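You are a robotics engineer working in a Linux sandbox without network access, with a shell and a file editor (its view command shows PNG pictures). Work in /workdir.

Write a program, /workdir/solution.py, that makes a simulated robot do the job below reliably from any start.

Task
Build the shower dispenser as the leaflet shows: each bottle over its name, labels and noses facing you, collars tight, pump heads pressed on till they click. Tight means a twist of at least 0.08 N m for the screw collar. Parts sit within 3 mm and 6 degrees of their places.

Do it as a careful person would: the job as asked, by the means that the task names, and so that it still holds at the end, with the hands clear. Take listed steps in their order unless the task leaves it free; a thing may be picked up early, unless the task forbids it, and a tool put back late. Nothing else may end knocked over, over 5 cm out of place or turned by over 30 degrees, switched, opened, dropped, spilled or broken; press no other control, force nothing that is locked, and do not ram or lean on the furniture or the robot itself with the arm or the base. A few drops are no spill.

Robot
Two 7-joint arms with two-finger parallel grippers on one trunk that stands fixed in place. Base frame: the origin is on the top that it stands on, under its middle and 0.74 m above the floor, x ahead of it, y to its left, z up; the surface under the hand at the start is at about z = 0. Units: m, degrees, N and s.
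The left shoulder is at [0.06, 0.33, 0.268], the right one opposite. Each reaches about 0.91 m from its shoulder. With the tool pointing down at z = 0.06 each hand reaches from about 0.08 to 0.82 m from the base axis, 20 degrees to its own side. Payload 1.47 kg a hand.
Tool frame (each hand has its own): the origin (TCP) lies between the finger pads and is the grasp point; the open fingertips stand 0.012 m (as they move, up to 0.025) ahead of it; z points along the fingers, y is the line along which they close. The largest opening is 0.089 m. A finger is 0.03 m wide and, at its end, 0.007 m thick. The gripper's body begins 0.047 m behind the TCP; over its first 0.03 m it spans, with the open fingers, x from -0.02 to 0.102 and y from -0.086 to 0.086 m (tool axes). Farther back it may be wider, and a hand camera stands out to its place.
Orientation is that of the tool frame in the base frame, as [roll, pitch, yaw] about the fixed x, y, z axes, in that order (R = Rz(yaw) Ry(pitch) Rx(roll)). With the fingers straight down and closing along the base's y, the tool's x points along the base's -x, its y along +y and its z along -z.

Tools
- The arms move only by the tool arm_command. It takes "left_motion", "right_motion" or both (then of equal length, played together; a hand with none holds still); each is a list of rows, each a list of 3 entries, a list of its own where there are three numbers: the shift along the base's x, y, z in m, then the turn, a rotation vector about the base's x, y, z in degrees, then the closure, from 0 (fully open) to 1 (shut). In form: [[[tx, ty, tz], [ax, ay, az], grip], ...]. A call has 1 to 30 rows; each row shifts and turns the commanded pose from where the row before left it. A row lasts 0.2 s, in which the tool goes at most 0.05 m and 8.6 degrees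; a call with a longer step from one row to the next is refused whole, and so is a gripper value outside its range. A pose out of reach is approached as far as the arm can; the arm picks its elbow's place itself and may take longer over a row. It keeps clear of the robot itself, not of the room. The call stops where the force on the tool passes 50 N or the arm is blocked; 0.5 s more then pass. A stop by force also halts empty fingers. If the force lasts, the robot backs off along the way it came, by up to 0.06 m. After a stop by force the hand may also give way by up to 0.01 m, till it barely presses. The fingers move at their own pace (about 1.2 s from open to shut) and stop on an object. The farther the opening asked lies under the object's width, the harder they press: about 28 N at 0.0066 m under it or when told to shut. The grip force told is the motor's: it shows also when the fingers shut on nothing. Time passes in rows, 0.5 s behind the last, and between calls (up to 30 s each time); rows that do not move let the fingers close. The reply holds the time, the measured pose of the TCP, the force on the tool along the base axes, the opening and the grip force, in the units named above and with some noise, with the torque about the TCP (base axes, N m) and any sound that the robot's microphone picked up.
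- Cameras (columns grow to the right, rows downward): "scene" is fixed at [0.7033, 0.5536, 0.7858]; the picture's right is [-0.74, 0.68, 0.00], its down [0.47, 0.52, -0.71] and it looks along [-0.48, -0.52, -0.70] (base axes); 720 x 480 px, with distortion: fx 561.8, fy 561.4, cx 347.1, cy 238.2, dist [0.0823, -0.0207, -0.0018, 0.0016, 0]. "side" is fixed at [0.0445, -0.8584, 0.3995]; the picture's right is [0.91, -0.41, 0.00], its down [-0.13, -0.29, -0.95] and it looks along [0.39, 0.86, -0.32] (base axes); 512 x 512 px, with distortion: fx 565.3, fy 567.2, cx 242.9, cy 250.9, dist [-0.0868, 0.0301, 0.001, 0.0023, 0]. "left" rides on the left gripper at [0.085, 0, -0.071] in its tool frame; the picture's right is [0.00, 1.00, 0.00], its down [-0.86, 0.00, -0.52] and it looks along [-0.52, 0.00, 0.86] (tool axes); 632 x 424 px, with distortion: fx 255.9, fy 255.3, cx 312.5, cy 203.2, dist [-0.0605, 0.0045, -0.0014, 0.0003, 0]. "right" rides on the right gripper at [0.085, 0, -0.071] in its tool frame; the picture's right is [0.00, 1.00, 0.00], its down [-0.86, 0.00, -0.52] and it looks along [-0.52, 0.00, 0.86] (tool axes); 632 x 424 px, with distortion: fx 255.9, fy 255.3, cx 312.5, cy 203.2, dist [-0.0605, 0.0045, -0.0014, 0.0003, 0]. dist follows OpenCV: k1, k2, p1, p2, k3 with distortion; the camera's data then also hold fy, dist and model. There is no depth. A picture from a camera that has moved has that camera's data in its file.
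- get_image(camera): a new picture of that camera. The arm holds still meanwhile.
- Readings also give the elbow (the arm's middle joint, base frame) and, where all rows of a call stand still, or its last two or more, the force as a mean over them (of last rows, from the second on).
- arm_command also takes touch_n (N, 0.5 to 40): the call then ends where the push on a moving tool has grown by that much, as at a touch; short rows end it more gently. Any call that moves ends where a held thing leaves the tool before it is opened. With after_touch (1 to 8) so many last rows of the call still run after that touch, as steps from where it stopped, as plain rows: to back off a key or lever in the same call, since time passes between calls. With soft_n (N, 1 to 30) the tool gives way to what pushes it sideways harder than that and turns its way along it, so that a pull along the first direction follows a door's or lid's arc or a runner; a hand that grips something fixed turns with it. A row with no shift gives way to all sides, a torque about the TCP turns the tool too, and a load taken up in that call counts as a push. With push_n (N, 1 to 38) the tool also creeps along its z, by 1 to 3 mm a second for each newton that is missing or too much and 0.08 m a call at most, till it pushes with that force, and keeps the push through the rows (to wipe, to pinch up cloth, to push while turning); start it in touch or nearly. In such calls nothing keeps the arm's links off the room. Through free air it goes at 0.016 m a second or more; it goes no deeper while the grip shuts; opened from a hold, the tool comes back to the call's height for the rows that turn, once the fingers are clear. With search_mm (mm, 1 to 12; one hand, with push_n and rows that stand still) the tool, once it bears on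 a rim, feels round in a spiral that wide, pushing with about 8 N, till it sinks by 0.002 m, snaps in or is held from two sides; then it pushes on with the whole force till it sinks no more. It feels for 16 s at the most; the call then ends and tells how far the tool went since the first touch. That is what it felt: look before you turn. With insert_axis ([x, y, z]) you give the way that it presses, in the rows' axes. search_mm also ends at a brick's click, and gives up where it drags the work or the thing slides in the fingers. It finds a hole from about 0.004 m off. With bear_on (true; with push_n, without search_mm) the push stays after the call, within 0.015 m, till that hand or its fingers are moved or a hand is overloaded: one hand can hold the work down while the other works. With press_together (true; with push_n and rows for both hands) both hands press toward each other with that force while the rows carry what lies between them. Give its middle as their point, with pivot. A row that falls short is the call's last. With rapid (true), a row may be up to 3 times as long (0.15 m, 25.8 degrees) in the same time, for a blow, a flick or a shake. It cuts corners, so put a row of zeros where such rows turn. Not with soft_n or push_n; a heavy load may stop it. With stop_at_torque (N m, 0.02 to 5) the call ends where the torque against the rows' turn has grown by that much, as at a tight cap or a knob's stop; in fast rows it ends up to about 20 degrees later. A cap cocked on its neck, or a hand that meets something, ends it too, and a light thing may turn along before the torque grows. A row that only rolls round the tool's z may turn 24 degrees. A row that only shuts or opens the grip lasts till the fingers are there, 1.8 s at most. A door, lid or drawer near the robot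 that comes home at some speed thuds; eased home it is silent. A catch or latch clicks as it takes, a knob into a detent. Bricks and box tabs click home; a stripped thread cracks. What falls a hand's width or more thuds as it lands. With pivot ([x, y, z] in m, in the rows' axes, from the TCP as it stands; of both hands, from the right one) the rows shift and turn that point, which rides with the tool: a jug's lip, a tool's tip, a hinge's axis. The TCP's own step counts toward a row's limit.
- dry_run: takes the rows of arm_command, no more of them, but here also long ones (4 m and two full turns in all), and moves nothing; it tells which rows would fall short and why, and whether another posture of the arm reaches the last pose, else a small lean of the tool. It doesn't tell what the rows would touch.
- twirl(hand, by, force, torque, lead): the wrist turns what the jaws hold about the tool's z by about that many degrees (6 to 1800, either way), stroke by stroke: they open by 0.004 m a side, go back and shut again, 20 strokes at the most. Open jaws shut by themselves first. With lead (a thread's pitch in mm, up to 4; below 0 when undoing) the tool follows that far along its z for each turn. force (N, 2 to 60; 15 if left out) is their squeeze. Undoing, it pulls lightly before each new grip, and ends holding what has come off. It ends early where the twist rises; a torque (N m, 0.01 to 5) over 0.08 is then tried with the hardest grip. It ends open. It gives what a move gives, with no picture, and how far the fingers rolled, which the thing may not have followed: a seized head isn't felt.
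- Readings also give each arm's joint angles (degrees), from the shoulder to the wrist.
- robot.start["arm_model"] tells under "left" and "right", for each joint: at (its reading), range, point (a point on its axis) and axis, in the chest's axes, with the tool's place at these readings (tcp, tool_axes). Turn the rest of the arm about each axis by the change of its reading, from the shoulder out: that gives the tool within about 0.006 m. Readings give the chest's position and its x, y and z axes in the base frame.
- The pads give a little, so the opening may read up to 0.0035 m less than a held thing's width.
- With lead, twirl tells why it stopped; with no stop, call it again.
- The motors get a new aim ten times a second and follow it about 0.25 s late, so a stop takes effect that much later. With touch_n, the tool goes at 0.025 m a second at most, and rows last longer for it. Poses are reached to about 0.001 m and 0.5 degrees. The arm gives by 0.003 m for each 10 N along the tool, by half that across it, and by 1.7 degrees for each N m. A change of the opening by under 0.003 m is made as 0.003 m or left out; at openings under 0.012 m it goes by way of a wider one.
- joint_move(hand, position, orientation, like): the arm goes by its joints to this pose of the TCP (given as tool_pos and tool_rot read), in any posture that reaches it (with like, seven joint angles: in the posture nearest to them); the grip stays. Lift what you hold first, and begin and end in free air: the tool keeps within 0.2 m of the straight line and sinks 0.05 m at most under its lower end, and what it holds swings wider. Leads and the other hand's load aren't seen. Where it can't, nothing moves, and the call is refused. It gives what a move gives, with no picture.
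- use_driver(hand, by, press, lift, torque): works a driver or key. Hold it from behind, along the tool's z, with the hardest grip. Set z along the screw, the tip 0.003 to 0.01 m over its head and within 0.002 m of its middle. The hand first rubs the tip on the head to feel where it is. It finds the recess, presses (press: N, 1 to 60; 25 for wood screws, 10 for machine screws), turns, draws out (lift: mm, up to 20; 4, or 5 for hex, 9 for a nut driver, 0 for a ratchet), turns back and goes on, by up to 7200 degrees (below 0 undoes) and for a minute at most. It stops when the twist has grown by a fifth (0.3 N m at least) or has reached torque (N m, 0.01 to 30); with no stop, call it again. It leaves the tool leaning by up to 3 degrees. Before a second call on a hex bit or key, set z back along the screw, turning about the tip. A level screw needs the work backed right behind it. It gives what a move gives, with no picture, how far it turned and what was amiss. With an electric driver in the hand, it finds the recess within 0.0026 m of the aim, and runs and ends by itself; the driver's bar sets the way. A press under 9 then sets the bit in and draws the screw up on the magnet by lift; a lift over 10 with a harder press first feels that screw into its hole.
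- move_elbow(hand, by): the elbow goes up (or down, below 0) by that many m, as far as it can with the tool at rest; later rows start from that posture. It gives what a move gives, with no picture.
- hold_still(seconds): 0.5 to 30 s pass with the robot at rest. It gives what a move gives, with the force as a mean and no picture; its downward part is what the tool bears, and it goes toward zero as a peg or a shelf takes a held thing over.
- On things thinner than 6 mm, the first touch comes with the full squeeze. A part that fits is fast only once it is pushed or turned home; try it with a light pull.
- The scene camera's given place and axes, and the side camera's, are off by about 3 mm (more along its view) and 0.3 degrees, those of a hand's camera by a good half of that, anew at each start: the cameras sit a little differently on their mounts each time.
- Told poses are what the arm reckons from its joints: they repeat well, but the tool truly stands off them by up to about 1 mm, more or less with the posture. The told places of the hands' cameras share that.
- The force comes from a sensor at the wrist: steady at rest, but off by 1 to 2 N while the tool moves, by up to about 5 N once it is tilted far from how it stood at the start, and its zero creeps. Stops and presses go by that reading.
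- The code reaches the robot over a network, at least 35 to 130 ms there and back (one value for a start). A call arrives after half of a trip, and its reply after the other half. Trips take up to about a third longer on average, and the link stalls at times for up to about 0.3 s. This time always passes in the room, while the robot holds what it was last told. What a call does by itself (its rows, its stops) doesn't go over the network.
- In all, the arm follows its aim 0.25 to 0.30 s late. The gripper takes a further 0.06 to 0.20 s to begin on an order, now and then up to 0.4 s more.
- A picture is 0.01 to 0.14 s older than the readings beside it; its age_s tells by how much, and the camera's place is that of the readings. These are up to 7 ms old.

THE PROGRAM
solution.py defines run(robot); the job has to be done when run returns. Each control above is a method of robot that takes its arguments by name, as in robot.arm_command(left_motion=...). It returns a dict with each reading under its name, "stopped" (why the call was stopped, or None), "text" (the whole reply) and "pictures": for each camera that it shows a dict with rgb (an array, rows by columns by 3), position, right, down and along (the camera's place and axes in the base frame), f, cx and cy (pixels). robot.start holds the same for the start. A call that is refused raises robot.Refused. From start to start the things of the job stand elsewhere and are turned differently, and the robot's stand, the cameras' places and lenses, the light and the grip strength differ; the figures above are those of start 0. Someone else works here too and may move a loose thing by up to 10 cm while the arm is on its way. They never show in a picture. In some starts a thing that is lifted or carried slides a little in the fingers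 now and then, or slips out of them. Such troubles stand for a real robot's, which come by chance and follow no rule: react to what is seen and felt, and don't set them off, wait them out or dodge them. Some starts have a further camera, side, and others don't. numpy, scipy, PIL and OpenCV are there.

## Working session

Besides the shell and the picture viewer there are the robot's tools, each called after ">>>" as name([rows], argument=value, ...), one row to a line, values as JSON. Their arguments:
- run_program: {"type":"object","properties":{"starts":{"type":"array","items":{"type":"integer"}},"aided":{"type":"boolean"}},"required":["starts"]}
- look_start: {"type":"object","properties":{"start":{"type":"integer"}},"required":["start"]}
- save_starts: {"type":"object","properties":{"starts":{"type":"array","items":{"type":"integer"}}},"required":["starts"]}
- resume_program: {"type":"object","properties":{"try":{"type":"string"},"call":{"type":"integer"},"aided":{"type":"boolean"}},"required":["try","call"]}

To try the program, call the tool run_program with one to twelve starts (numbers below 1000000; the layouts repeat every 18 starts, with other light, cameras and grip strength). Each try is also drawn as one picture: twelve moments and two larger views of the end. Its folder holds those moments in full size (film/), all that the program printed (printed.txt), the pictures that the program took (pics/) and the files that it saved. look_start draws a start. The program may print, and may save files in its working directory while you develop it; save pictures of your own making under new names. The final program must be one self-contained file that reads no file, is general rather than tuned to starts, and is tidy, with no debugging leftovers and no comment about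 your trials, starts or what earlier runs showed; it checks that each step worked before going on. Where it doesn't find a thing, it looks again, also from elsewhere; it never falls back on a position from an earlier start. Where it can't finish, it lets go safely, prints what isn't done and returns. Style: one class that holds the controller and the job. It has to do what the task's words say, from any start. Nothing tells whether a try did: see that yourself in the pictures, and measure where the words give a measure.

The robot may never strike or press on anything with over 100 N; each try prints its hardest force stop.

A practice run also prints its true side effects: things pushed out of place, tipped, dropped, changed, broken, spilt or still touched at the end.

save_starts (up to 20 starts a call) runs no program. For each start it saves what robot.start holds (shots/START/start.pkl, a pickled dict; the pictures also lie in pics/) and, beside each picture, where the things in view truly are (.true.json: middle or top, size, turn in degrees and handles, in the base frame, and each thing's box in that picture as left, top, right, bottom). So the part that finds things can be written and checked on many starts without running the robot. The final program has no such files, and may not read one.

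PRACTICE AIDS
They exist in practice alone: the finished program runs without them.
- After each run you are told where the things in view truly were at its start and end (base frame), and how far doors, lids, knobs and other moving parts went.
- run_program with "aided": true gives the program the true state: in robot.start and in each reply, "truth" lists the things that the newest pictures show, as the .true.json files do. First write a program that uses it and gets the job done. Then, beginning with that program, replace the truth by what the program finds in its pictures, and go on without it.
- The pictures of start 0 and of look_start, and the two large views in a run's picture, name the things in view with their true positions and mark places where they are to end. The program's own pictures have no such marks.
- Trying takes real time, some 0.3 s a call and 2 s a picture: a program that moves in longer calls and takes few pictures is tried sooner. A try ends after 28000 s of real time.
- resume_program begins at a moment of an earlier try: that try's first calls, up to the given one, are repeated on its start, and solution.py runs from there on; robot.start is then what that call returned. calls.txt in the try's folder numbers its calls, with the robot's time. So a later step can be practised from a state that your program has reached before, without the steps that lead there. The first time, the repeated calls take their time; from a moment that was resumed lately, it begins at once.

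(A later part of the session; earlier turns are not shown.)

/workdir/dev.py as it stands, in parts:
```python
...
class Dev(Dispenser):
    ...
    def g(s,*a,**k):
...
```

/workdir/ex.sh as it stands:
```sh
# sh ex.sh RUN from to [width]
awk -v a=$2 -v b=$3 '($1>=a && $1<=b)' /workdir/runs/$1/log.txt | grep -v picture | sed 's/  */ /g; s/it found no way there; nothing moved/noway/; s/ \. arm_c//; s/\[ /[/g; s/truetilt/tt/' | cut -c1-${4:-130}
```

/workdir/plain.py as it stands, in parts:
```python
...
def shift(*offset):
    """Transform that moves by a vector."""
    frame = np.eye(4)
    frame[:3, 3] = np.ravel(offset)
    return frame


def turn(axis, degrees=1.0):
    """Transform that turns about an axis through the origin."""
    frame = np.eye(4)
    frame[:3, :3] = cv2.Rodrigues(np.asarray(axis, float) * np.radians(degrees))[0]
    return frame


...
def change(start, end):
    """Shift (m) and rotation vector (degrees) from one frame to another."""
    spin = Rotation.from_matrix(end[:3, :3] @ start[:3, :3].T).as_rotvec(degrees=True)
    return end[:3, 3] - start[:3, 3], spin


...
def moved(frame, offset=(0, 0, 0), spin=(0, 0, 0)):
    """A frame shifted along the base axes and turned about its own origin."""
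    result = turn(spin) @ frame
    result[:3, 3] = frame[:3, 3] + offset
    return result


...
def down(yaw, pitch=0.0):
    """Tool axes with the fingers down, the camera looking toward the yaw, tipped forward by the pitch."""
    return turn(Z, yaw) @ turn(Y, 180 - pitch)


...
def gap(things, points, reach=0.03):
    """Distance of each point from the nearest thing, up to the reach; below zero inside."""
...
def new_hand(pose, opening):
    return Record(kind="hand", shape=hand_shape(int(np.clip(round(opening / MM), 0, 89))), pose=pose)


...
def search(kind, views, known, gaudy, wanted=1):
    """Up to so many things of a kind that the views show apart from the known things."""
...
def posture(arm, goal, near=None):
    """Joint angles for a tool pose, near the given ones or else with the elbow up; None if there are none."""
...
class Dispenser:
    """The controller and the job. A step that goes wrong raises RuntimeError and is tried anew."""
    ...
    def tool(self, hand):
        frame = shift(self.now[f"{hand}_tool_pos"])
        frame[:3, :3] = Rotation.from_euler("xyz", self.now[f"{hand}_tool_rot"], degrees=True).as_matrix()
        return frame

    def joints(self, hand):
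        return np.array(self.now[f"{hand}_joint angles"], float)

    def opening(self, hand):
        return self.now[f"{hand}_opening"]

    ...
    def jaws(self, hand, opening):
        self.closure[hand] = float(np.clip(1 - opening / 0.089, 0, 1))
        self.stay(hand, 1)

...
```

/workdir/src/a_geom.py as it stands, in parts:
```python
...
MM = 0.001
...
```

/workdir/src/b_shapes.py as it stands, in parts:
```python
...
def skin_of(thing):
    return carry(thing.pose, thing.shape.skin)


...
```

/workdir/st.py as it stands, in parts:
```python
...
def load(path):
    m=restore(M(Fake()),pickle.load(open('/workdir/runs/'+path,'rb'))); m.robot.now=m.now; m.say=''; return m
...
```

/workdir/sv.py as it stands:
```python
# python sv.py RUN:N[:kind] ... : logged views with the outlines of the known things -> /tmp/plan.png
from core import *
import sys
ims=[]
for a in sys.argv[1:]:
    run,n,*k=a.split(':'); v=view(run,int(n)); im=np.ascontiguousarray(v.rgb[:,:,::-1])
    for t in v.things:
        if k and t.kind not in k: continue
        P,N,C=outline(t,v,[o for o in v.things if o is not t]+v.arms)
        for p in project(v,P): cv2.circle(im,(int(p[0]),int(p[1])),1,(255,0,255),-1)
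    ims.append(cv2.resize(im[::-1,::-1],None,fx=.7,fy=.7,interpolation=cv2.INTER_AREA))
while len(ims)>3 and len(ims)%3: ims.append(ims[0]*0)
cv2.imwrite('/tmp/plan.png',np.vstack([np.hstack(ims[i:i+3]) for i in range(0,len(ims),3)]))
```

```bash
cd /workdir && grep "!! [td]\|< study\|< way_to_grip\|> rake" runs/028_start185/log.txt | grep -v "do_step the right" | awk '$1>560 && $1<1050' | cut -c1-120; sh ex.sh 028_start185 1045 1056 170; sh ex.sh 028_start185 1084 1094 170
```

```text
 586  1411  < study cpu2 head [ 198.9 -336.6    8.2] y-100.8 t90.6 q0.66 ERR [-0.1  0.4 -0.8] dy-2.8 truetilt 90 
 586  1411  < way_to_grip cpu3 way(right fin=False open=0.046 cost=21.2 dir=[-6.2 -7.9  0.1])
 634  1508  < study cpu2 head [ 145.2 -302.7   11. ] y0.2 t180.0 q0.63 ERR [ 0.2  0.3 -0. ] dy0.2 truetilt 180 
 634  1508  < way_to_grip cpu14 way(right fin=False open=0.041 cost=21.7 dir=[-5.9  3.3  7.4])
 643  1544   !! take the right hand didn't get hold of a head
 679  1605  < study cpu2 head [ 145.3 -302.8   10.6] y0.1 t180.0 q0.62 ERR [ 0.3  0.2 -0.4] dy0.1 truetilt 180 
 679  1605  < way_to_grip cpu14 way(right fin=False open=0.035 cost=23.8 dir=[-4.5  5.3  7.2])
 687  1641   !! take the right hand didn't get hold of a head
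 723  1698  < study cpu2 head [ 145.4 -302.9   11.2] y0.1 t180.0 q0.61 ERR [0.4 0.1 0.2] dy0.1 truetilt 180 
 723  1698  < way_to_grip cpu15 way(right fin=False open=0.041 cost=24.5 dir=[-4.6  2.6  8.5])
 733  1738   !! take the right hand didn't get hold of a head
 768  1794  < study cpu2 head [ 145.2 -302.8   11. ] y0.2 t180.0 q0.59 ERR [ 0.2  0.2 -0. ] dy0.2 truetilt 180 
 768  1794  < way_to_grip cpu12 way(right fin=False open=0.048 cost=22.1 dir=[-5.1  2.9  8.1])
 778  1827   !! take the right hand didn't get hold of a head
 813  1883  < study cpu2 head [ 145.2 -302.8   11. ] y0.1 t180.0 q0.61 ERR [ 0.2  0.2 -0. ] dy0.1 truetilt 180 
 813  1883  < way_to_grip cpu14 way(right fin=False open=0.035 cost=26.1 dir=[-3.4  4.9  8. ])
 821  1919   !! take the right hand didn't get hold of a head
 856  1976  < study cpu2 head [ 144.9 -302.5   10.4] y0.0 t180.0 q0.60 ERR [-0.1  0.5 -0.6] dy0.0 truetilt 180 
 856  1976  < way_to_grip cpu13 way(right fin=False open=0.049 cost=27.5 dir=[-7.1  2.   6.8])
 864  2009   !! take the right hand didn't get hold of a head
 898  2067  < study cpu2 head [ 145.  -302.8   10.4] y0.0 t180.0 q0.62 ERR [-0.   0.2 -0.6] dy0.0 truetilt 180 
 898  2067  < way_to_grip cpu14 way(right fin=False open=0.041 cost=35.4 dir=[-4.9  3.5  8. ])
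 907  2103   !! take the right hand didn't get hold of a head
 943  2163  < study cpu2 head [ 145.3 -302.9   11. ] y0.0 t180.0 q0.64 ERR [ 0.3  0.1 -0. ] dy0.0 truetilt 180 
 943  2163  < way_to_grip cpu15 
 943  2163  > rake head [ 145.3 -302.9   11. ] y0.0 t180.0 q0.64 right
 969  2244  < study cpu7 head [ 139.4 -311.4   10.5] y-5.6 t180.0 q0.58 ERR [-0.6  0.6 -0.5] dy0.4 truetilt 180 
 969  2244  < way_to_grip cpu14 
 969  2244  > rake head [ 139.4 -311.4   10.5] y-5.6 t180.0 q0.58 right
 989  2320  < study cpu4 head [ 139.5 -311.5   10.8] y-5.6 t180.0 q0.60 ERR [-0.5  0.5 -0.2] dy0.4 truetilt 180 
 989  2320  < way_to_grip cpu14 
 989  2320  > rake head [ 139.5 -311.5   10.8] y-5.6 t180.0 q0.60 right
1007  2392  < study cpu4 head [ 139.3 -311.4   10.6] y-5.2 t180.0 q0.60 ERR [-0.7  0.6 -0.4] dy0.8 truetilt 180 
1007  2392  < way_to_grip cpu14 
1007  2392  > rake head [ 139.3 -311.4   10.6] y-5.2 t180.0 q0.60 right
1026  2466  < study cpu4 head [ 139.4 -311.5   10.9] y-5.4 t180.0 q0.59 ERR [-0.6  0.5 -0.1] dy0.6 truetilt 180 
1026  2466  < way_to_grip cpu14 
1026  2466  > rake head [ 139.4 -311.5   10.9] y-5.4 t180.0 q0.59 right
1045  2541  < study cpu4 head [ 139.5 -311.6   10.9] y-5.4 t180.0 q0.60 ERR [-0.5  0.4 -0.1] dy0.6 truetilt 180 
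1045  2541  < way_to_grip cpu14 
1045  2541  > rake head [ 139.5 -311.6   10.9] y-5.4 t180.0 q0.60 right
1045 2541 < study cpu4 head [139.5 -311.6 10.9] y-5.4 t180.0 q0.60 ERR [-0.5 0.4 -0.1] dy0.6 tt 180 
1045 2541 < way_to_grip cpu14 
1045 2541 > rake head [139.5 -311.6 10.9] y-5.4 t180.0 q0.60 right
1046 2564 r p [205.5 -268.9 181.7] F [-0.4 -1.2 -0.4] o 0.0 
1047 2566 . joint r p [208.7 -356.6 91.5] F [-1. -0.6 -0.8] o 0.0 
1048 2572 r {'touch_n': 5} p [185.5 -343.7 48.8] F [-0.8 -1. -0.6] o 0.0 
1049 2578 r {'touch_n': 5} p [168.8 -334.3 48.4] F [-0.8 -1. -0.7] o 0.0 
1050 2582 r {'touch_n': 5} p [168.8 -334.3 48.4] F [-0.9 -0.9 -0.6] o 0.0 
1051 2586 r {'touch_n': 3} p [168.8 -334.3 48.4] F [-0.8 -0.9 -0.6] o 0.0 
1052 2590 r {'touch_n': 3} p [168.8 -334.3 48.4] F [-0.9 -0.9 -0.7] o 0.0 
1053 2595 r {'push_n': 4} p [212. -359.1 22.4] F [-0.9 -0.7 -0.5] o 0.0 
1054 2598 r p [185.6 -343.8 49.8] F [-0.9 -0.6 -0.9] o 0.0 
1055 2600 r p [207.1 -356.6 92. ] F [-0.9 -0.6 -0.8] o 0.0 
1055 2600 > study head [165.4 -326.6 10.9] y-5.4 t180.0 q0.60
1056 2604 r p [207.2 -357. 330.5] F [-1. -0.9 -0.8] o 0.0 
1084 2687 < study cpu2 head [139.4 -311.3 10.6] y-5.6 t180.0 q0.58 ERR [-0.6 0.7 -0.4] dy0.4 tt 180 
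1084 2687 < way_to_grip cpu9 way(right fin=False open=0.050 cost=28.5 dir=[-7.2 1.1 6.8])
1084 2687 > take head [139.4 -311.3 10.6] y-5.6 t180.0 q0.58 way(right fin=False open=0.050 cost=28.5 dir=[-7.2 1.1 6.8])
1085 2699 r p [197.3 -399.3 156.9] F [-0.1 -0.8 -0.9] o 50.0 
1086 2700 r p [197.2 -399.1 196.7] F [0. -0.9 -0.9] o 50.0 
1087 2704 . joint r p [199.7 -326.4 79.9] F [-0.7 0.1 -1.1] o 50.0 
1089 2705 r p [192.4 -327.6 75. ] F [-0.7 -0.1 -0.7] o 50.0 
1090 2711 r {'touch_n': 5} p [173.8 -328.1 55.9] F [-0.6 -0.1 -0.9] o 50.0 
1091 2712 r {'touch_n': 5} p [173.8 -328.1 55.9] F [-0.6 0. -0.9] o 50.0 
1092 2716 r {'touch_n': 5} p [173.8 -328.1 55.9] F [-0.6 -0.1 -0.8] o 50.0 
1093 2717 r p [173.8 -328.1 55.9] F [-0.6 -0.1 -0.8] o 50.0 
1094 2719 r p [199.4 -326.6 80.8] F [-1.2 -0.2 -0.5] o 50.0 
1094 2719 !! take the right hand didn't get hold of a head
1094 2719 > survey
```

```bash
cd /workdir && sed -n 1,58p src/d_arm.py; grep -n "column\|berth" src/b_shapes.py; ls runs/028_start185/film | head -20; python - <<'E'
import cv2,glob
f=sorted(glob.glob('/workdir/runs/028_start185/film/*'))
print(cv2.imread(f[-1]).shape)
E
```

```text
def partner(hand):
    return HANDS[1 - HANDS.index(hand)]


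def arm_model(start, hand):
    """An arm's joints and tool in the base frame."""
    model = start["arm_model"][hand]
    chest, tool = shift(start["chest position"]), shift(model["tcp"])
    chest[:3, :3], tool[:3, :3] = np.transpose(start["chest axes"]), np.transpose(model["tool_axes"])
    return Record(at=np.array(model["at"]), limits=np.array(model["range"]), points=carry(chest, model["point"]),
                  axes=unit(model["axis"] @ chest[:3, :3].T), tool=chest @ tool)


def forward(arm, joints):
    """The tool's pose and each joint's point and axis at some joint angles."""
    frame, points, axes = np.eye(4), [], []
    for point, axis, by in zip(arm.points, arm.axes, joints - arm.at):
        points.append(carry(frame, point))
        axes.append(frame[:3, :3] @ axis)
        step = turn(axis, by)
        step[:3, 3] = point - step[:3, :3] @ point
        frame = frame @ step
    return frame @ arm.tool, np.array(points), np.array(axes)


def forearm(points, axes):
    return new_thing("limb", along(points[5], axes[4] * (axes[4] @ (points[3] - points[5]))))


def posture(arm, goal, near=None):
    """Joint angles for a tool pose, near the given ones or else with the elbow up; None if there are none."""
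    if near is None:
        joints = np.array([heading(goal[:3, 3] - arm.points[0]) * arm.axes[0, 2], -10, 0, 125, 0, 60, 0.0])
        frame, _, axes = forward(arm, joints)
        joints[6] = heading([frame[:3, 0] @ goal[:3, 0], np.cross(frame[:3, 0], goal[:3, 0]) @ axes[6]])
    else:
        joints = near.copy()
    ease = np.array([1, 1, 0.15, 1, 1, 1, 1])
    for _ in range(50):
        frame, points, axes = forward(arm, joints)
        offset, spin = change(frame, goal)
        error = np.r_[offset, 0.3 * np.radians(spin)]
        if np.linalg.norm(error) < 5e-4:
            joints = wrap(joints) if near is None else joints
            spare = np.minimum(joints - arm.limits[:, 0], arm.limits[:, 1] - joints)
            return joints if (spare > (8, 5, 5, 4, 8, 5, 8)).all() and joints[3] > 25 else None
        slopes = np.vstack([np.cross(axes, frame[:3, 3] - points).T, 0.3 * axes.T]) * ease
        step = np.degrees(ease * (slopes.T @ np.linalg.solve(slopes @ slopes.T + 2e-4 * np.eye(6), error)))
        joints = joints + step * min(1, 30 / np.abs(step).max())
    return None


def ways_up(tool):
    """Directions in which a tool may rise: straight up, back along its fingers, or out from the robot."""
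    return Z, Z - 1.4 * tool[:3, 2] * (1, 1, 0), Z + 0.7 * X


def grips(final, cost, width, contacts, bites, closings, tilts=(0,), asides=(0,)):
56:    "column": shape([prism("white", 0, 15, 66), prism("white", 15, 200, 55), prism("white", 200, 350, 66)]),
57:    "berth": shape([prism("white", 0, 350, 115)]),
00_0s.png
01_81s.png
02_205s.png
03_361s.png
04_569s.png
05_957s.png
06_1716s.png
07_2114s.png
08_2635s.png
09_3253s.png
10_4020s.png
11_4813s.png
(400, 640, 3)
```

```bash
cd /workdir && ls runs/028_start185 | head -20; sed -n '1090,1092p' runs/028_start185/calls.txt | cut -c1-600; for n in 634 679 723 768 813 856 898 1127; do sh ex.sh 028_start185 $((n+1)) $((n+10)) 170 | grep touch_n | tail -1; done; cat st.py; sed -n 1,60p dev.py
```

```text
calls.txt
film
film.png
log.txt
pics
printed.txt
solution.py
state_aim_nose.pkl
state_calibrate.pkl
state_do_step.pkl
state_fail1094.pkl
state_fail1137.pkl
state_fail1409.pkl
state_fail1686.pkl
state_fail599.pkl
state_fail643.pkl
state_fail687.pkl
state_fail733.pkl
state_fail778.pkl
state_fail821.pkl
1090 2711.3 s arm_command
1091 2712.2 s arm_command
1092 2716.4 s arm_command
 641 1542 r {'touch_n': 5} p [176.8 -303.8 63. ] F [-0.3 0. -0.2] o 41.2 
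 685 1639 r {'touch_n': 5} p [173.6 -290.3 67. ] F [0. 0.1 0.1] o 34.8 
 731 1736 r {'touch_n': 5} p [177.3 -304.7 77.6] F [-0.3 0. 0.2] o 40.5 
 776 1825 r {'touch_n': 5} p [171.6 -304. 67. ] F [-0.2 -0.1 0. ] o 48.8 
 819 1918 r {'touch_n': 5} p [171.3 -286.6 79.1] F [0.3 0. 0.1] o 34.8 
 862 2007 r {'touch_n': 5} p [175.8 -313.5 49.6] F [-0.3 -0.1 -0.1] o 48.8 
 905 2101 r {'touch_n': 5} p [176.5 -299.5 71.9] F [-0.2 -0.1 0. ] o 40.9 
1135 2810 r {'touch_n': 5} p [170.3 -328.9 72.7] F [-0.7 -0.2 -0.5] o 56.8 
from mock import *
import warnings; warnings.simplefilter('ignore')
def restore(m,st):
    m.things=things_of(st); m.holder=m.things[st['holder']] if st['holder'] is not None else None; m.trims=st['trims']; m.tints=st['tints']; m.closure=st['closure']; m.surveys=st['surveys']; m.calibrated=st['calibrated']
    m.loads={h:Record(**{**l,'thing':m.things[l['thing']]}) for h,l in st['loads'].items()}; m.now=st['now']; m.cloths=st.get('cloths',[]); m.sides=st.get('sides') or [-.55,.55]; return m
def load(path):
    m=restore(M(Fake()),pickle.load(open('/workdir/runs/'+path,'rb'))); m.robot.now=m.now; m.say=''; return m
def why(m,p,n=4):
    o=m.without(p); print('part',p.kind,middle_of(p)*1e3,'z',p.pose[:3,2]*10,'x',p.pose[:3,0]*10)
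    for h in m.hands_for(middle_of(p)):
        rows=[]
        for g in GRIPS[p.kind]:
            tool=p.pose@g.frame
            if angle(tool[:3,2],-Z)>=62: continue
            j=posture(m.arms[h],tool)
            if j is None: continue
            H=new_hand(tool,g.width+.006); sk=carry(tool,H.shape.skin)
            c=min([(sk[:,2].min(),'table')]+[(min(gap([t],sk).min(),gap([H],carry(t.pose,t.shape.skin)).min()),t.kind) for t in o])
            w=m.approach(h,p,g,o); nxt=''
            if w: nxt=str(bool(m.detour(h,p,inverse(g.frame),None)))
            rows.append((float(round(c[0]*1e3,1)),c[1],f'f{int(g.final)} t{angle(tool[:3,2],-Z):.0f} rel{angle(g.frame[:3,2],-Z):.0f} b{m.stance(h,tool@shift(0,0,-.07),g.width+.02,m.things)*1e3:.0f} {nxt}'))
        print(' ',h,len(rows),sorted(rows,reverse=True)[:n])
def why2(m,part):
    import collections
    others=m.without(part); print('part',part.kind,middle_of(part)*1e3,'z',part.pose[:3,2]*10,'x',part.pose[:3,0]*10)
    for hand in HANDS:
        C=collections.Counter()
        for grip in GRIPS[part.kind]+pinches(part):
            tool=part.pose@grip.frame; tag='P' if grip.rest is not None else 'F' if grip.final else 'N'
            if angle(tool[:3,2],-Z)>=62: continue
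            shut=new_hand(tool,grip.width+.002); skin=carry(tool,shut.shape.skin)
            if skin[:,2].min()<.002: r='table'
            elif min(gap([part],skin).min(),gap([shut],carry(part.pose,part.shape.skin)).min())<0: r='self'
            elif posture(m.arms[hand],tool) is None: r='ik'
            elif m.stance(hand,tool,grip.width,others)==-1: r='forearm'
            elif m.stance(hand,tool,grip.width,others)<.002: r='closed'
            elif m.stance(hand,tool@shift(0,0,-.07),grip.width+.02,m.things)<.004: r='back'
            elif m.stance(hand,moved(tool@shift(0,0,-.07),.14*Z),grip.width+.02,m.things)<.018: r='above'
            elif not m.approach(hand,part,grip,others): r='open'
            elif C[tag+'nodetour']>5: r='nodetour'
            elif not m.detour(hand,part,inverse(grip.frame),grip): r='nodetour'
            else: r='OK'
            C[tag+r]+=1
        print(' ',hand,dict(sorted(C.items())))
def lastfail(run):
    import glob
    return load(sorted(glob.glob(f'/workdir/runs/{run}/state_fail*.pkl'),key=lambda s:int(s.split('fail')[1][:-4]))[-1][len('/workdir/runs/'):])


# ---- development logging (not part of the final program)
import pickle, time, traceback, copy, os
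np.set_printoptions(linewidth=200, precision=1, suppress=True)
KIND={'slate holder':'holder','square green bottle':'green','square cream bottle':'cream','square brown bottle':'brown','locking bar':'bar','dip-tube pump':'pump','screw collar':'collar','pump head':'head','dispenser leaflet':'leaflet','pump board':'pump board','bottle board':'bottle board'}
class Spy:
    def __init__(s, robot):
        s.r=robot; s.start=robot.start; s.Refused=robot.Refused; s.truth=[]; s.n=0; s.t=0; s.f=open('log.txt','w'); s.depth=0; s.shot=None
    def log(s,*a):
        print(f'{s.n:4d} {s.t:5.0f} '+' '*s.depth+' '.join(str(x) for x in a),file=s.f,flush=True)
    def __getattr__(s,name):
        def go(**k):
            s.n+=1
            try: r=getattr(s.r,name)(**k)
            except s.Refused as e:
                s.log('REFUSED',name,str(e)[:200]); raise
            if name=='get_image':
                T=r.get('truth') or []; s.truth=T['things'] if isinstance(T,dict) else T; s.shot=r['pictures'][k['camera']]['rgb']
            elif name!='dry_run':
                s.t=r['time']; h=k.get('hand') or ('left' if 'left_motion' in k else 'right')
                extra=[l for l in r['text'].split('\n') if l and not l.startswith(('left_','right_','left j','right j','chest','time','stopped','truth'))]
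                opt={a:b for a,b in k.items() if a not in('left_motion','right_motion','hand','position','orientation','like','insert_axis')}
                s.log('.',name[:5],h[0],opt or '','p',np.array(r[h+'_tool_pos'])*1e3,'F',np.array(r[h+'_force']),'o %.1f'%(r[h+'_opening']*1e3),(r['stopped'] or '')[:90],' | '.join(extra)[:300])
            return r
        return go
def show(t,spy=None):
    s=f'{t.kind} {middle_of(t)*1e3} y{heading(t.pose[:3,0]):.1f} t{angle(t.pose[:3,2],Z):.1f} q{t.quality:.2f}'
    c=[o for o in (spy.truth if spy else []) if KIND.get(o['name'])==t.kind and 'centre' in o]
    if c:
        o=min(c,key=lambda o:np.linalg.norm(middle_of(t)-o['centre']))
        s+=f" ERR {(middle_of(t)-o['centre'])*1e3} dy{wrap(heading(t.pose[:3,0])-o.get('yaw',0)) if t.shape.symmetry else 0:.1f} truetilt {o.get('tilt')}"
    return s
def brief(a,spy=None):
    if isinstance(a,Record) and hasattr(a,'quality'): return show(a,spy)
    if isinstance(a,Record) and hasattr(a,'grip'): return f"way({getattr(a,'hand','')} fin={a.final} open={a.opening:.3f} cost={getattr(a,'cost',0):.1f} dir={a.grip.frame[:3,2]*10})"
    if isinstance(a,(str,int,bool)): return str(a)
    if isinstance(a,float): return f'{a:.3f}'
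    return ''
class Dev(Dispenser):
    def picture(s,hand):
        v=Dispenser.picture(s,hand); v.n=s.robot.n; v.truth=s.robot.truth; os.makedirs('views',exist_ok=True)
        d={k:x for k,x in vars(v).items() if k not in('maps','image','arms')}
        d.update(jpg=cv2.imencode('.png',s.robot.shot)[1],tool=s.tool(hand),open=s.opening(hand),tint=np.median(s.tints[hand] or [TABLE_TINT],axis=0),
                 arms=[(a.kind,a.pose,s.opening(hand if i==0 else partner(hand))) for i,a in enumerate(v.arms)],state=state(s))
        pickle.dump(d,open(f'views/{v.n}.pkl','wb')); s.robot.log('. picture',hand[0]); return v
def state(s):
    ix=lambda t:next((i for i,o in enumerate(s.things) if o is t),None)
    return dict(things=[{k:copy.copy(x) for k,x in vars(t).items() if k!='shape'} for t in s.things],holder=ix(s.holder),trims=dict(s.trims),tints=copy.deepcopy(s.tints),closure=dict(s.closure),
                loads={h:{**vars(l),'thing':ix(l.thing)} for h,l in s.loads.items()},surveys=s.surveys,sides=s.sides,cloths=s.cloths,calibrated=s.calibrated,now={k:x for k,x in s.now.items() if k not in('pictures','text','truth')})
def traced(name):
    f=getattr(Dispenser,name)
    def g(s,*a,**k):
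        spy=s.robot; LASTQ[0]=0; t0=time.process_time(); quiet=name in('measure','check_load','adopt','settle','read_label','way_to_grip','holder_grip','bear_down')
        if not quiet: spy.log('>',name,*[x for x in map(brief,a) if x]); pickle.dump(state(s),open(f'state_{name}.pkl','wb'))
        before=[(x.pose.copy()) for x in a if isinstance(x,Record) and hasattr(x,'quality')]
        if name=='check_load': before=[s.loads[a[0]].offset.copy()]
        spy.depth+=1
        try: r=f(s,*a,**k)
        except RuntimeError as e:
```

```bash
cd /workdir && ls runs/028_start185/views | sort -n | awk -F. '$1>=625 && $1<=640' | tr '\n' ' '; sh ex.sh 028_start185 586 601 150; python sv.py 028_start185:630:head 028_start185:632:head 028_start185:634:head:column
```

```text
626.pkl 630.pkl 632.pkl 634.pkl 637.pkl  586 1411 < study cpu2 head [198.9 -336.6 8.2] y-100.8 t90.6 q0.66 ERR [-0.1 0.4 -0.8] dy-2.8 tt 90 
 586 1411 < way_to_grip cpu3 way(right fin=False open=0.046 cost=21.2 dir=[-6.2 -7.9 0.1])
 586 1411 > take head [198.9 -336.6 8.2] y-100.8 t90.6 q0.66 way(right fin=False open=0.046 cost=21.2 dir=[-6.2 -7.9 0.1])
 587 1418 r p [218.6 -362.7 139.8] F [-0.1 -0.7 -0.1] o 46.4 
 588 1419 r p [218.8 -362.9 180.3] F [-0.2 -0.9 -0.1] o 46.4 
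 589 1422 . joint r p [208.7 -265.9 94.1] F [0.1 -0.2 0. ] o 46.4 
 590 1422 < measure d [0.4 -0.7 0. ] [0. 0. -0.2] q0.68 head [199.2 -337.2 8.2] y-101.0 t90.6 q0.66 ERR [0.2 -0.2 -0.8] dy-3.0 tt 90
 591 1423 r p [208.3 -273.2 85.6] F [0.3 -0.1 -0.1] o 46.4 
 592 1430 r {'touch_n': 5} p [202.8 -312.5 40.4] F [0.1 -0.2 0.2] o 46.4 
 593 1432 r p [203. -312.7 40.4] F [0.1 -0.2 0.1] o 22.0 
 594 1433 r p [202.4 -312.8 52.6] F [0.1 -0.3 0.1] o 22.0 
 594 1433 > set_down right
 595 1436 r p [202. -312.6 173.2] F [0.1 -0.4 0. ] o 22.0 
 596 1438 r p [201.9 -301.3 159.6] F [-0.4 -0.6 -0.4] o 22.0 
 597 1440 . joint r p [202.2 -301.1 159.7] F [-0.3 -0.2 -0.2] o 22.0 
 598 1441 . joint r p [202.3 -300.8 160.7] F [-0.6 -0.1 -0.1] o 22.0 
 599 1444 r p [265.5 -319.7 171.5] F [-0.7 -0.7 -0.3] o 0.0 stopped in row 10 (right hand): the held thing left the tool; the commanded pose is now th
 599 1444 !! set_down the head slipped out of the right hand
 599 1444 > survey
 600 1446 r p [265.2 -318.9 330.3] F [-0.6 -0.6 -0.4] o 0.0 
 601 1449 . joint r p [190.3 -560.6 360. ] F [0. -0.8 -0.2] o 0.0 
```

View /tmp/plan.png

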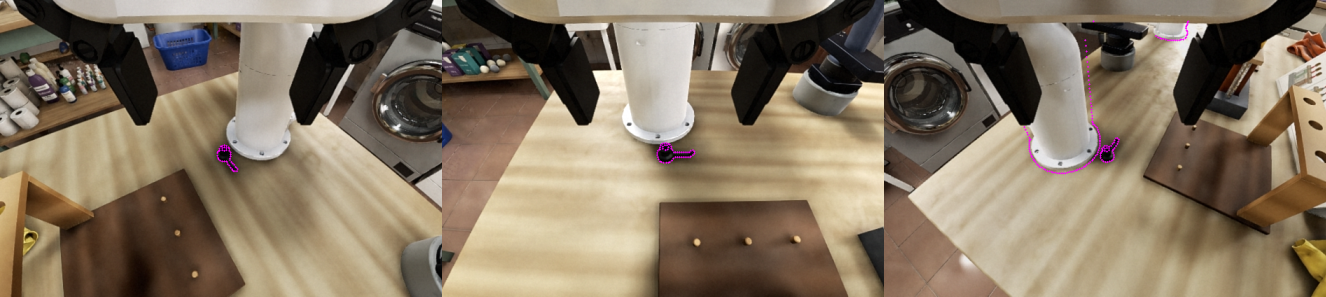

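```bash
cd /workdir && sed -n 40,66p src/b_shapes.py; grep -n "def hand_shape" -A28 src/b_shapes.py src/a_geom.py | cut -d- -f3- ; cat > ta.py <<'E'
from st import *
for n,p in ((643,[176.8,-303.8,63.]),(687,[173.6,-290.3,67.]),(733,[177.3,-304.7,77.6]),(778,[171.6,-304.,67.]),(821,[171.3,-286.6,79.1]),(864,[175.8,-313.5,49.6]),(907,[176.5,-299.5,71.9]),(1094,[173.8,-328.1,55.9]),(1137,[170.3,-328.9,72.7])):
    m=load(f'028_start185/state_fail{n}.pkl'); T=m.tool('right'); T[:3,3]=np.array(p)*MM; H=new_hand(T,m.opening('right')); sk=skin_of(H)
    c=m.arms['right'].points[0]; r=np.linalg.norm((sk-c)[:,:2],axis=1); i=r.argmin(); j=posture(m.arms['right'],T,m.joints('right'))
    print(n,'min r %.0f'%(r[i]*1e3),'at',(sk[i]-c*(1,1,0))*1e3,'min x %.0f'%(sk[:,0].min()*1e3),sk[sk[:,0].argmin()]*1e3,j)
E
python ta.py
```

```text
                 + [mouth(ring(8, 4.8, x=x)) for x in (-110, 110)], symmetry=2),
    "pump": shape([prism("black", 2, 14, 7), prism("black", 14, 32.7, 3.75), prism("white", 0, 2, 11),
                   prism("white", -30, 0, 7.5), prism("white", -118, -30, 2.5)], symmetry=0),
    "collar": shape([solid("gold", ring(0, 15.7), ring(21.5, 15.7), ring(23, 14.5))],
                    [mouth(ring(23, 7.5)), mouth(ring(0, 14.3), -Z)], symmetry=0),
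    "head": shape([solid("black", ring(13.4, 12), ring(20.8, 12), ring(22, 10.8)), prism("black", 0, 13.4, 8.3),
                   solid("black", hoop(-10, 17.1, 3.4, 90), hoop(-35.4, 16.3, 3.6, 115)),
                   solid("black", hoop(-35.4, 16.3, 3.6, 115), hoop(-40, 10.6, 3.4, 141))], [mouth(ring(0, 4.2), -Z)]),
    "bottle board": shape([prism("board", 0, 8, 135, 80)]
                          + [prism("wood", 8, 16, 3, 26, x=x, y=-45) for x in (-33, 33)]),
    "pump board": shape([prism("board", 0, 8, 95, 100), prism("wood", 120, 130, 90, 20, y=70)]
                        + [prism("wood", 8, 120, 5, 20, x=x, y=70) for x in (-85, 85)]
                        + [prism("peg", 8, 18, 3, x=x, y=-52) for x in (-55, 0, 55)]),
    "leaflet": shape([solid("white", *(ring(z, 70, 2, x=x, y=0.715 * z - 95.5) for z in heights))
                      for x in (0, -140, 140) for heights in ((90, 178), (2, 90), (178, 265))]
                     + [prism("white", 0, 3, 210, 96)]),
    "column": shape([prism("white", 0, 15, 66), prism("white", 15, 200, 55), prism("white", 200, 350, 66)]),
    "berth": shape([prism("white", 0, 350, 115)]),
    "limb": shape([prism("white", -60, 340, 60)]),
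    "mast": shape([prism("white", 0, 45, 48), prism("black", 45, 130, 56), prism("black", 130, 800, 28)]),
}
FLAT = ("holder", "bottle board", "pump board", "leaflet")
DARK_IN_PLACES = ("black", "slate", "steel", "wood", "gold", "white") + BOTTLES
LOOK_ALIKE = {"black": DARK_IN_PLACES, "dark": DARK_IN_PLACES, "slate": ("black",),
              "cream": ("white", "wood"), "white": ("cream",)}
CHANCE = np.random.default_rng(1)
LOW, ANY = (0.02,), (0.015, 0.03, 0.05, 0.075, 0.11)
src/b_shapes.py:8:def hand_shape(opening):
    """Gripper and wrist in the tool frame, at an opening in whole millimetres."""
    half, tip = opening / 2, fingertip(opening * MM) / MM
    pieces = []
    for side in (1, -1):
        pieces += [
            solid("black", ring(tip, 15, 3.5, y=side * (half + 3.5)), ring(tip - 10, 15, 3.5, y=side * (half + 3.5)),
                  ring(tip - 24, 15, 7.5, y=side * (half + 7.5)), ring(tip - 37, 15, 7.5, y=side * (half + 7.5))),
            solid("black", ring(tip - 37, 15, 8, y=side * (half + 9)), ring(tip - 61, 15, 16, y=side * (half + 20)),
                  ring(tip - 76, 8, 26, y=side * (half + 24)))]
    pieces += [solid("white", ring(-46, 21, 40), ring(-59, 27, 54), ring(-90, 33, 55), ring(-150, 40, 55, 30)),
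               prism("white", -125, -79, 18, 21, x=-44), prism("black", -106, -60, 22, 18, x=93),
               solid("black", ring(-128, 12, 12, x=42), ring(-85, 12, 12, x=80)),
               prism("white", -188, -150, 41, 58, 38), prism("white", -300, -185, 46)]
    return shape(pieces)


def fingertip(opening):
    """How far the fingertips stand ahead of the TCP."""
    return np.sqrt(0.055 ** 2 - (opening / 2 - 0.009) ** 2) - 0.030


# The bottles in the order of their names on the holder, and their pockets' places in millimetres.
BOTTLES = ("green", "cream", "brown")
POCKETS = np.array([-66, 0, 66])
SHAPES = {
    "holder": shape([prism("slate", 0, 35, 125, 45, 1)]
                    + [prism("steel", z0, z1, r, x=x)
                       for x in (-110, 110) for z0, z1, r in ((35, 121, 6), (121, 135, 4))],
643 min r 83 at [77.7 29.  60.4] min x 138 [ 137.7 -300.9   60.4] [ 18.6 -10.    3.7 162.8  -5.   69.3 159. ]
687 min r 83 at [78.  27.9 63.8] min x 137 [ 136.7 -236.7  122.2] [ 35.1 -10.5   1.2 163.   -9.6  70.5 157.7]
733 min r 83 at [79.  24.7 70.3] min x 137 [ 136.7 -361.9  188.2] [ 18.7 -26.9   2.5 169.7  -4.2  68.8 149.8]
778 min r 82 at [72.9 38.5 58.4] min x 133 [ 132.8 -291.4   58.4] [ 21.  -20.6   1.2 168.5  -4.7  67.4  -9. ]
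821 min r 82 at [77.6 28.  72.7] min x 126 [ 125.6 -243.5  136.9] [ 37.6 -22.3   1.7 167.7  -9.5  70.9 -27.2]
864 min r 83 at [77.1 31.4 52. ] min x 137 [ 137.  -298.5   52. ] [  9.9  -0.7   3.  159.   -2.8  69.3 160.7]
907 min r 83 at [77.7 28.8 66.2] min x 138 [ 137.6 -301.1   66.2] [ 25.  -19.4   1.2 166.8  -6.4  68.8 -23.4]
1094 min r 81 at [ 79.8 -13.8 181.4] min x 140 [ 139.8 -343.8  181.4] [  0.9  -3.3   1.5 159.9  -0.7  70.3 163.9]
1137 min r 83 at [79.7 24.3 68.9] min x 138 [ 138.  -299.    70.4] [ -1.2 -23.5  -0.7 169.2   1.   69.1 -19.7]
```

```bash
cd /workdir && cat mk.sh; tail -12 dev.py; cat > x9.py <<'E'

def run(robot):
    m=Dispenser(robot); f=open('dry.txt','w'); hand='right'
    m.jaws(hand,0)
    col=m.arms[hand].points[0]*(1,1,0); mast=np.array([.04,0,0]); first=True
    for name,c,az in (('col',col,0),('col',col,40),('col',col,-40),('mast',mast,0),('mast',mast,-40),('mast',mast,30)):
        for z,tilt in ((.02,45),(.035,30),(.06,45),(.12,45),(.2,45),(.3,45)):
            d=turn(Z,az)[:3,0]
            cands=[shift(c+.25*d+z*Z)@down(az+y,t) for y in (0,180) for t in (tilt,-tilt)]
            A=max([p for p in cands if p[:3,2]@d<0],key=lambda p:p[:3,0]@d)
            o,s=change(m.tool(hand),A)
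            rows=[[o.tolist(),s.tolist(),1.0]]+[[(-.008*d).tolist(),[0,0,0],1.0]]*28
            r=robot.dry_run(right_motion=rows)
            print(name,az,z,tilt,r['text'][:1500 if first else 420],file=f); first=False
    f.close()
E
sh mk.sh x9.py
```

```text
# sh mk.sh [final|extra.py] : builds solution.py (with dev logging unless 'final')
cd /workdir
cat src/a_geom.py src/b_colour.py src/b_shapes.py src/c_fit.py src/c_search.py src/c_print.py src/d_arm.py src/e_motion.py src/f_see.py src/g_job.py > plain.py
if [ "$1" = final ]; then cp plain.py solution.py; else cat plain.py dev.py $1 > solution.py; fi
python -c "import ast;ast.parse(open('/workdir/solution.py').read())" && wc -l plain.py
    setattr(Dev,name,g)
for name in 'survey find_things adopt calibrate study read_label measure check_load way_to_grip take set_down rake hand_over holder_grip slide_holder insert bear_down push_on tighten twirl press aim_nose make_room do_step'.split():
    if hasattr(Dispenser,name): traced(name)
LASTQ=[0]; _fit=fit
def fit(*a,**k):
    r=_fit(*a,**k); LASTQ[0]=max(LASTQ[0],r[0]); return r
def run(robot):
    spy=Spy(robot); t0=time.time()
    try: Dev(spy).run()
    except Exception:
        spy.log('CRASH',traceback.format_exc()); print(traceback.format_exc()[-500:])
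    spy.log('END real %.0f cpu %.0f'%(time.time()-t0,time.process_time()))
2124 plain.py
```

>>> run_program(starts=[185], aided=true)

```text
start 185: the program ran to its end; ended at 7 s after 37 calls; force stops 0; side effects: none; picture: runs/029_start185/film.png
truly, at the start (base frame, m): slate holder middle [0.281, -0.005, 0.068], turned 29.0 degrees; square green bottle middle [0.441, 0.278, 0.068], turned 21.0 degrees; square cream bottle middle [0.351, 0.411, 0.076], turned -90.0 degrees; square brown bottle middle [0.441, 0.423, 0.068], turned -17.0 degrees; locking bar middle [0.265, 0.326, 0.02], turned -90.0 degrees; dip-tube pump middle [0.39, -0.175, 0.088], turned -90.0 degrees; dip-tube pump middle [0.39, -0.23, 0.088], turned -90.0 degrees; dip-tube pump middle [0.39, -0.285, 0.088], turned -90.0 degrees; screw collar middle [0.32, -0.175, 0.019], turned -90.0 degrees; pump head middle [0.252, -0.175, 0.019], turned -90.0 degrees; screw collar middle [0.32, -0.23, 0.019], turned -90.0 degrees; pump head middle [0.252, -0.23, 0.019], turned -90.0 degrees; screw collar middle [0.334, -0.303, 0.019], turned 140.0 degrees; pump head middle [0.199, -0.337, 0.009], turned -98.0 degrees; pump board middle [0.32, -0.23, 0.065], turned -90.0 degrees; dispenser leaflet middle [0.552, -0.035, 0.133], turned -85.0 degrees
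truly, at the end (base frame, m): slate holder middle [0.281, -0.005, 0.068], turned 29.0 degrees; square green bottle middle [0.441, 0.278, 0.068], turned 21.0 degrees; square cream bottle middle [0.351, 0.411, 0.076], turned -90.0 degrees; square brown bottle middle [0.441, 0.423, 0.068], turned -17.0 degrees; locking bar middle [0.265, 0.326, 0.02], turned -90.0 degrees; dip-tube pump middle [0.39, -0.175, 0.088], turned -90.0 degrees; dip-tube pump middle [0.39, -0.23, 0.088], turned -90.0 degrees; dip-tube pump middle [0.39, -0.285, 0.088], turned -90.0 degrees; screw collar middle [0.32, -0.175, 0.019], turned -90.0 degrees; pump head middle [0.252, -0.175, 0.019], turned -90.0 degrees; screw collar middle [0.32, -0.23, 0.019], turned -90.0 degrees; pump head middle [0.252, -0.23, 0.019], turned -90.0 degrees; screw collar middle [0.334, -0.303, 0.019], turned 140.0 degrees; pump head middle [0.199, -0.337, 0.009], turned -98.0 degrees; pump board middle [0.32, -0.23, 0.065], turned -90.0 degrees; dispenser leaflet middle [0.552, -0.035, 0.133], turned -85.0 degrees
```

```bash
cd /workdir && head -c 1700 runs/029_start185/dry.txt; echo; echo ------; grep "^mast" runs/029_start185/dry.txt | head -3 | cut -c1-420
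```

```text
col 0 0.02 45 right hand would fall short: row 21, 22, 23, 24, 25, 26, 27, 28, 29 (row 21: the arm would meet the robot's body; short by 0.003 m and 0.0 degrees; no clear posture reaches the last pose from here)
col 0 0.035 30 right hand would fall short: row 20, 21, 22, 23, 24, 25, 26, 27, 28, 29 (row 20: the arm would meet the robot's body; short by 0.005 m and 0.0 degrees; no clear posture reaches the last pose from here)
col 0 0.06 45 right hand would fall short: row 19, 20, 21, 22, 23, 24, 25, 26, 27, 28, 29 (row 19: the arm would meet the robot's body; short by 0.006 m and 0.0 degrees; no clear posture reaches the last pose from here)
col 0 0.12 45 right hand would fall short: row 20, 21, 22, 23, 24, 25, 26, 27, 28, 29 (row 20: the arm would meet the robot's body; short by 0.003 m and 0.0 degrees; no clear posture reaches the last pose from here)
col 0 0.2 45 right hand would fall short: row 21, 22, 23, 24, 25, 26, 27, 28, 29 (row 21: the arm would meet the robot's body; short by 0.007 m and 0.0 degrees; no clear posture reaches the last pose from here)
col 0 0.3 45 right hand would fall short: row 22, 23, 24, 25, 26, 27, 28, 29 (row 22: the arm would meet the robot's body; short by 0.008 m and 0.0 degrees; no clear posture reaches the last pose from here)
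col 40 0.02 45 right hand would fall short: row 22, 23, 24, 25, 26, 27, 28, 29 (row 22: the arm would meet the robot's body; short by 0.005 m and 0.0 degrees; no clear posture reaches the last pose from here)
col 40 0.035 30 right hand would fall short: row 21, 22, 23, 24, 25, 26, 27, 28, 29 (row 21: the arm would meet the robot's body; short by 0.008 m and 0.0 degrees; no clear posture reaches the last pose from 
------
mast 0 0.02 45 every row is in reach
mast 0 0.035 30 right hand would fall short: row 29 (row 29: the arm would meet the robot's body; short by 0.009 m and 0.0 degrees; no clear posture reaches the last pose from here)
mast 0 0.06 45 right hand would fall short: row 29 (row 29: the arm would meet the robot's body; short by 0.01 m and 0.0 degrees; no clear posture reaches the last pose from here)
```

```bash
cd /workdir && cat > ta.py <<'E'
from st import *
import re
m=load('028_start185/state_fail643.pkl'); col=m.arms['right'].points[0]*(1,1,0); mast=np.array([.04,0,0])
for l in open('runs/029_start185/dry.txt'):
    name,az,z,tilt=l.split()[:4]; az,z,tilt=float(az),float(z),float(tilt); g=re.search(r'\(row (\d+): (.*?); short by ([\d.]+)',l)
    if not g: print(l[:40].strip()); continue
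    c=col if name=='col' else mast; d=turn(Z,az)[:3,0]
    cands=[shift(c+.25*d+z*Z)@down(az+y,t) for y in (0,180) for t in (tilt,-tilt)]
    A=max([p for p in cands if p[:3,2]@d<0],key=lambda p:p[:3,0]@d); T=moved(A,-d*(.008*(int(g[1])-1)-float(g[3])))
    H=new_hand(T,0); sk=skin_of(H); r=np.linalg.norm((sk-c)[:,:2],axis=1); i=r.argmin()
    print(name,az,z,tilt,g[2][-12:],'r %.0f z %.0f'%(r[i]*1e3,sk[i,2]*1e3),'gap %.0f'%(1e3*gap([t for t in m.things if t.kind in('column','mast')],sk).min()))
E
python ta.py
```

```text
col 0.0 0.02 45.0 robot's body r 65 z 13 gap -1
col 0.0 0.035 30.0 robot's body r 78 z 21 gap 12
col 0.0 0.06 45.0 robot's body r 84 z 53 gap 29
col 0.0 0.12 45.0 robot's body r 73 z 113 gap 18
col 0.0 0.2 45.0 robot's body r 69 z 193 gap 6
col 0.0 0.3 45.0 robot's body r 62 z 293 gap -4
col 40.0 0.02 45.0 robot's body r 59 z 13 gap -3
col 40.0 0.035 30.0 robot's body r 73 z 21 gap 7
col 40.0 0.06 45.0 robot's body r 79 z 53 gap 24
col 40.0 0.12 45.0 robot's body r 67 z 113 gap 12
col 40.0 0.2 45.0 robot's body r 69 z 193 gap 6
col 40.0 0.3 45.0 robot's body r 68 z 293 gap 2
col -40.0 0.02 45.0 he shoulder) r 467 z 13 gap 30
col -40.0 0.035 30.0 he shoulder) r 457 z 21 gap 30
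col -40.0 0.06 45.0 he shoulder) r 447 z 53 gap 30
col -40.0 0.12 45.0 he shoulder) r 421 z 113 gap 30
col -40.0 0.2 45.0 he shoulder) r 391 z 193 gap 30
col -40.0 0.3 45.0 he shoulder) r 366 z 293 gap 30
mast 0 0.02 45 every row is in reach
mast 0.0 0.035 30.0 robot's body r 10 z 21 gap -22
mast 0.0 0.06 45.0 robot's body r 8 z 53 gap -27
mast 0.0 0.12 45.0 he other arm r 174 z 113 gap 30
mast 0.0 0.2 45.0 he other arm r 222 z 193 gap 30
mast 0 0.3 45 every row is in reach
mast -40.0 0.02 45.0 he shoulder) r 388 z 13 gap 30
mast -40.0 0.035 30.0 he shoulder) r 372 z 21 gap 30
mast -40.0 0.06 45.0 he shoulder) r 368 z 53 gap 30
mast -40.0 0.12 45.0 he shoulder) r 340 z 113 gap 30
mast -40.0 0.2 45.0 he shoulder) r 310 z 193 gap 30
mast -40.0 0.3 45.0 he shoulder) r 285 z 293 gap 30
mast 30.0 0.02 45.0 he other arm r 523 z 13 gap 30
mast 30.0 0.035 30.0 he other arm r 494 z 21 gap 30
mast 30.0 0.06 45.0 he other arm r 506 z 53 gap 30
mast 30.0 0.12 45.0 he other arm r 480 z 113 gap 30
mast 30.0 0.2 45.0 he other arm r 458 z 193 gap 30
mast 30.0 0.3 45.0 he other arm r 451 z 293 gap 30
```

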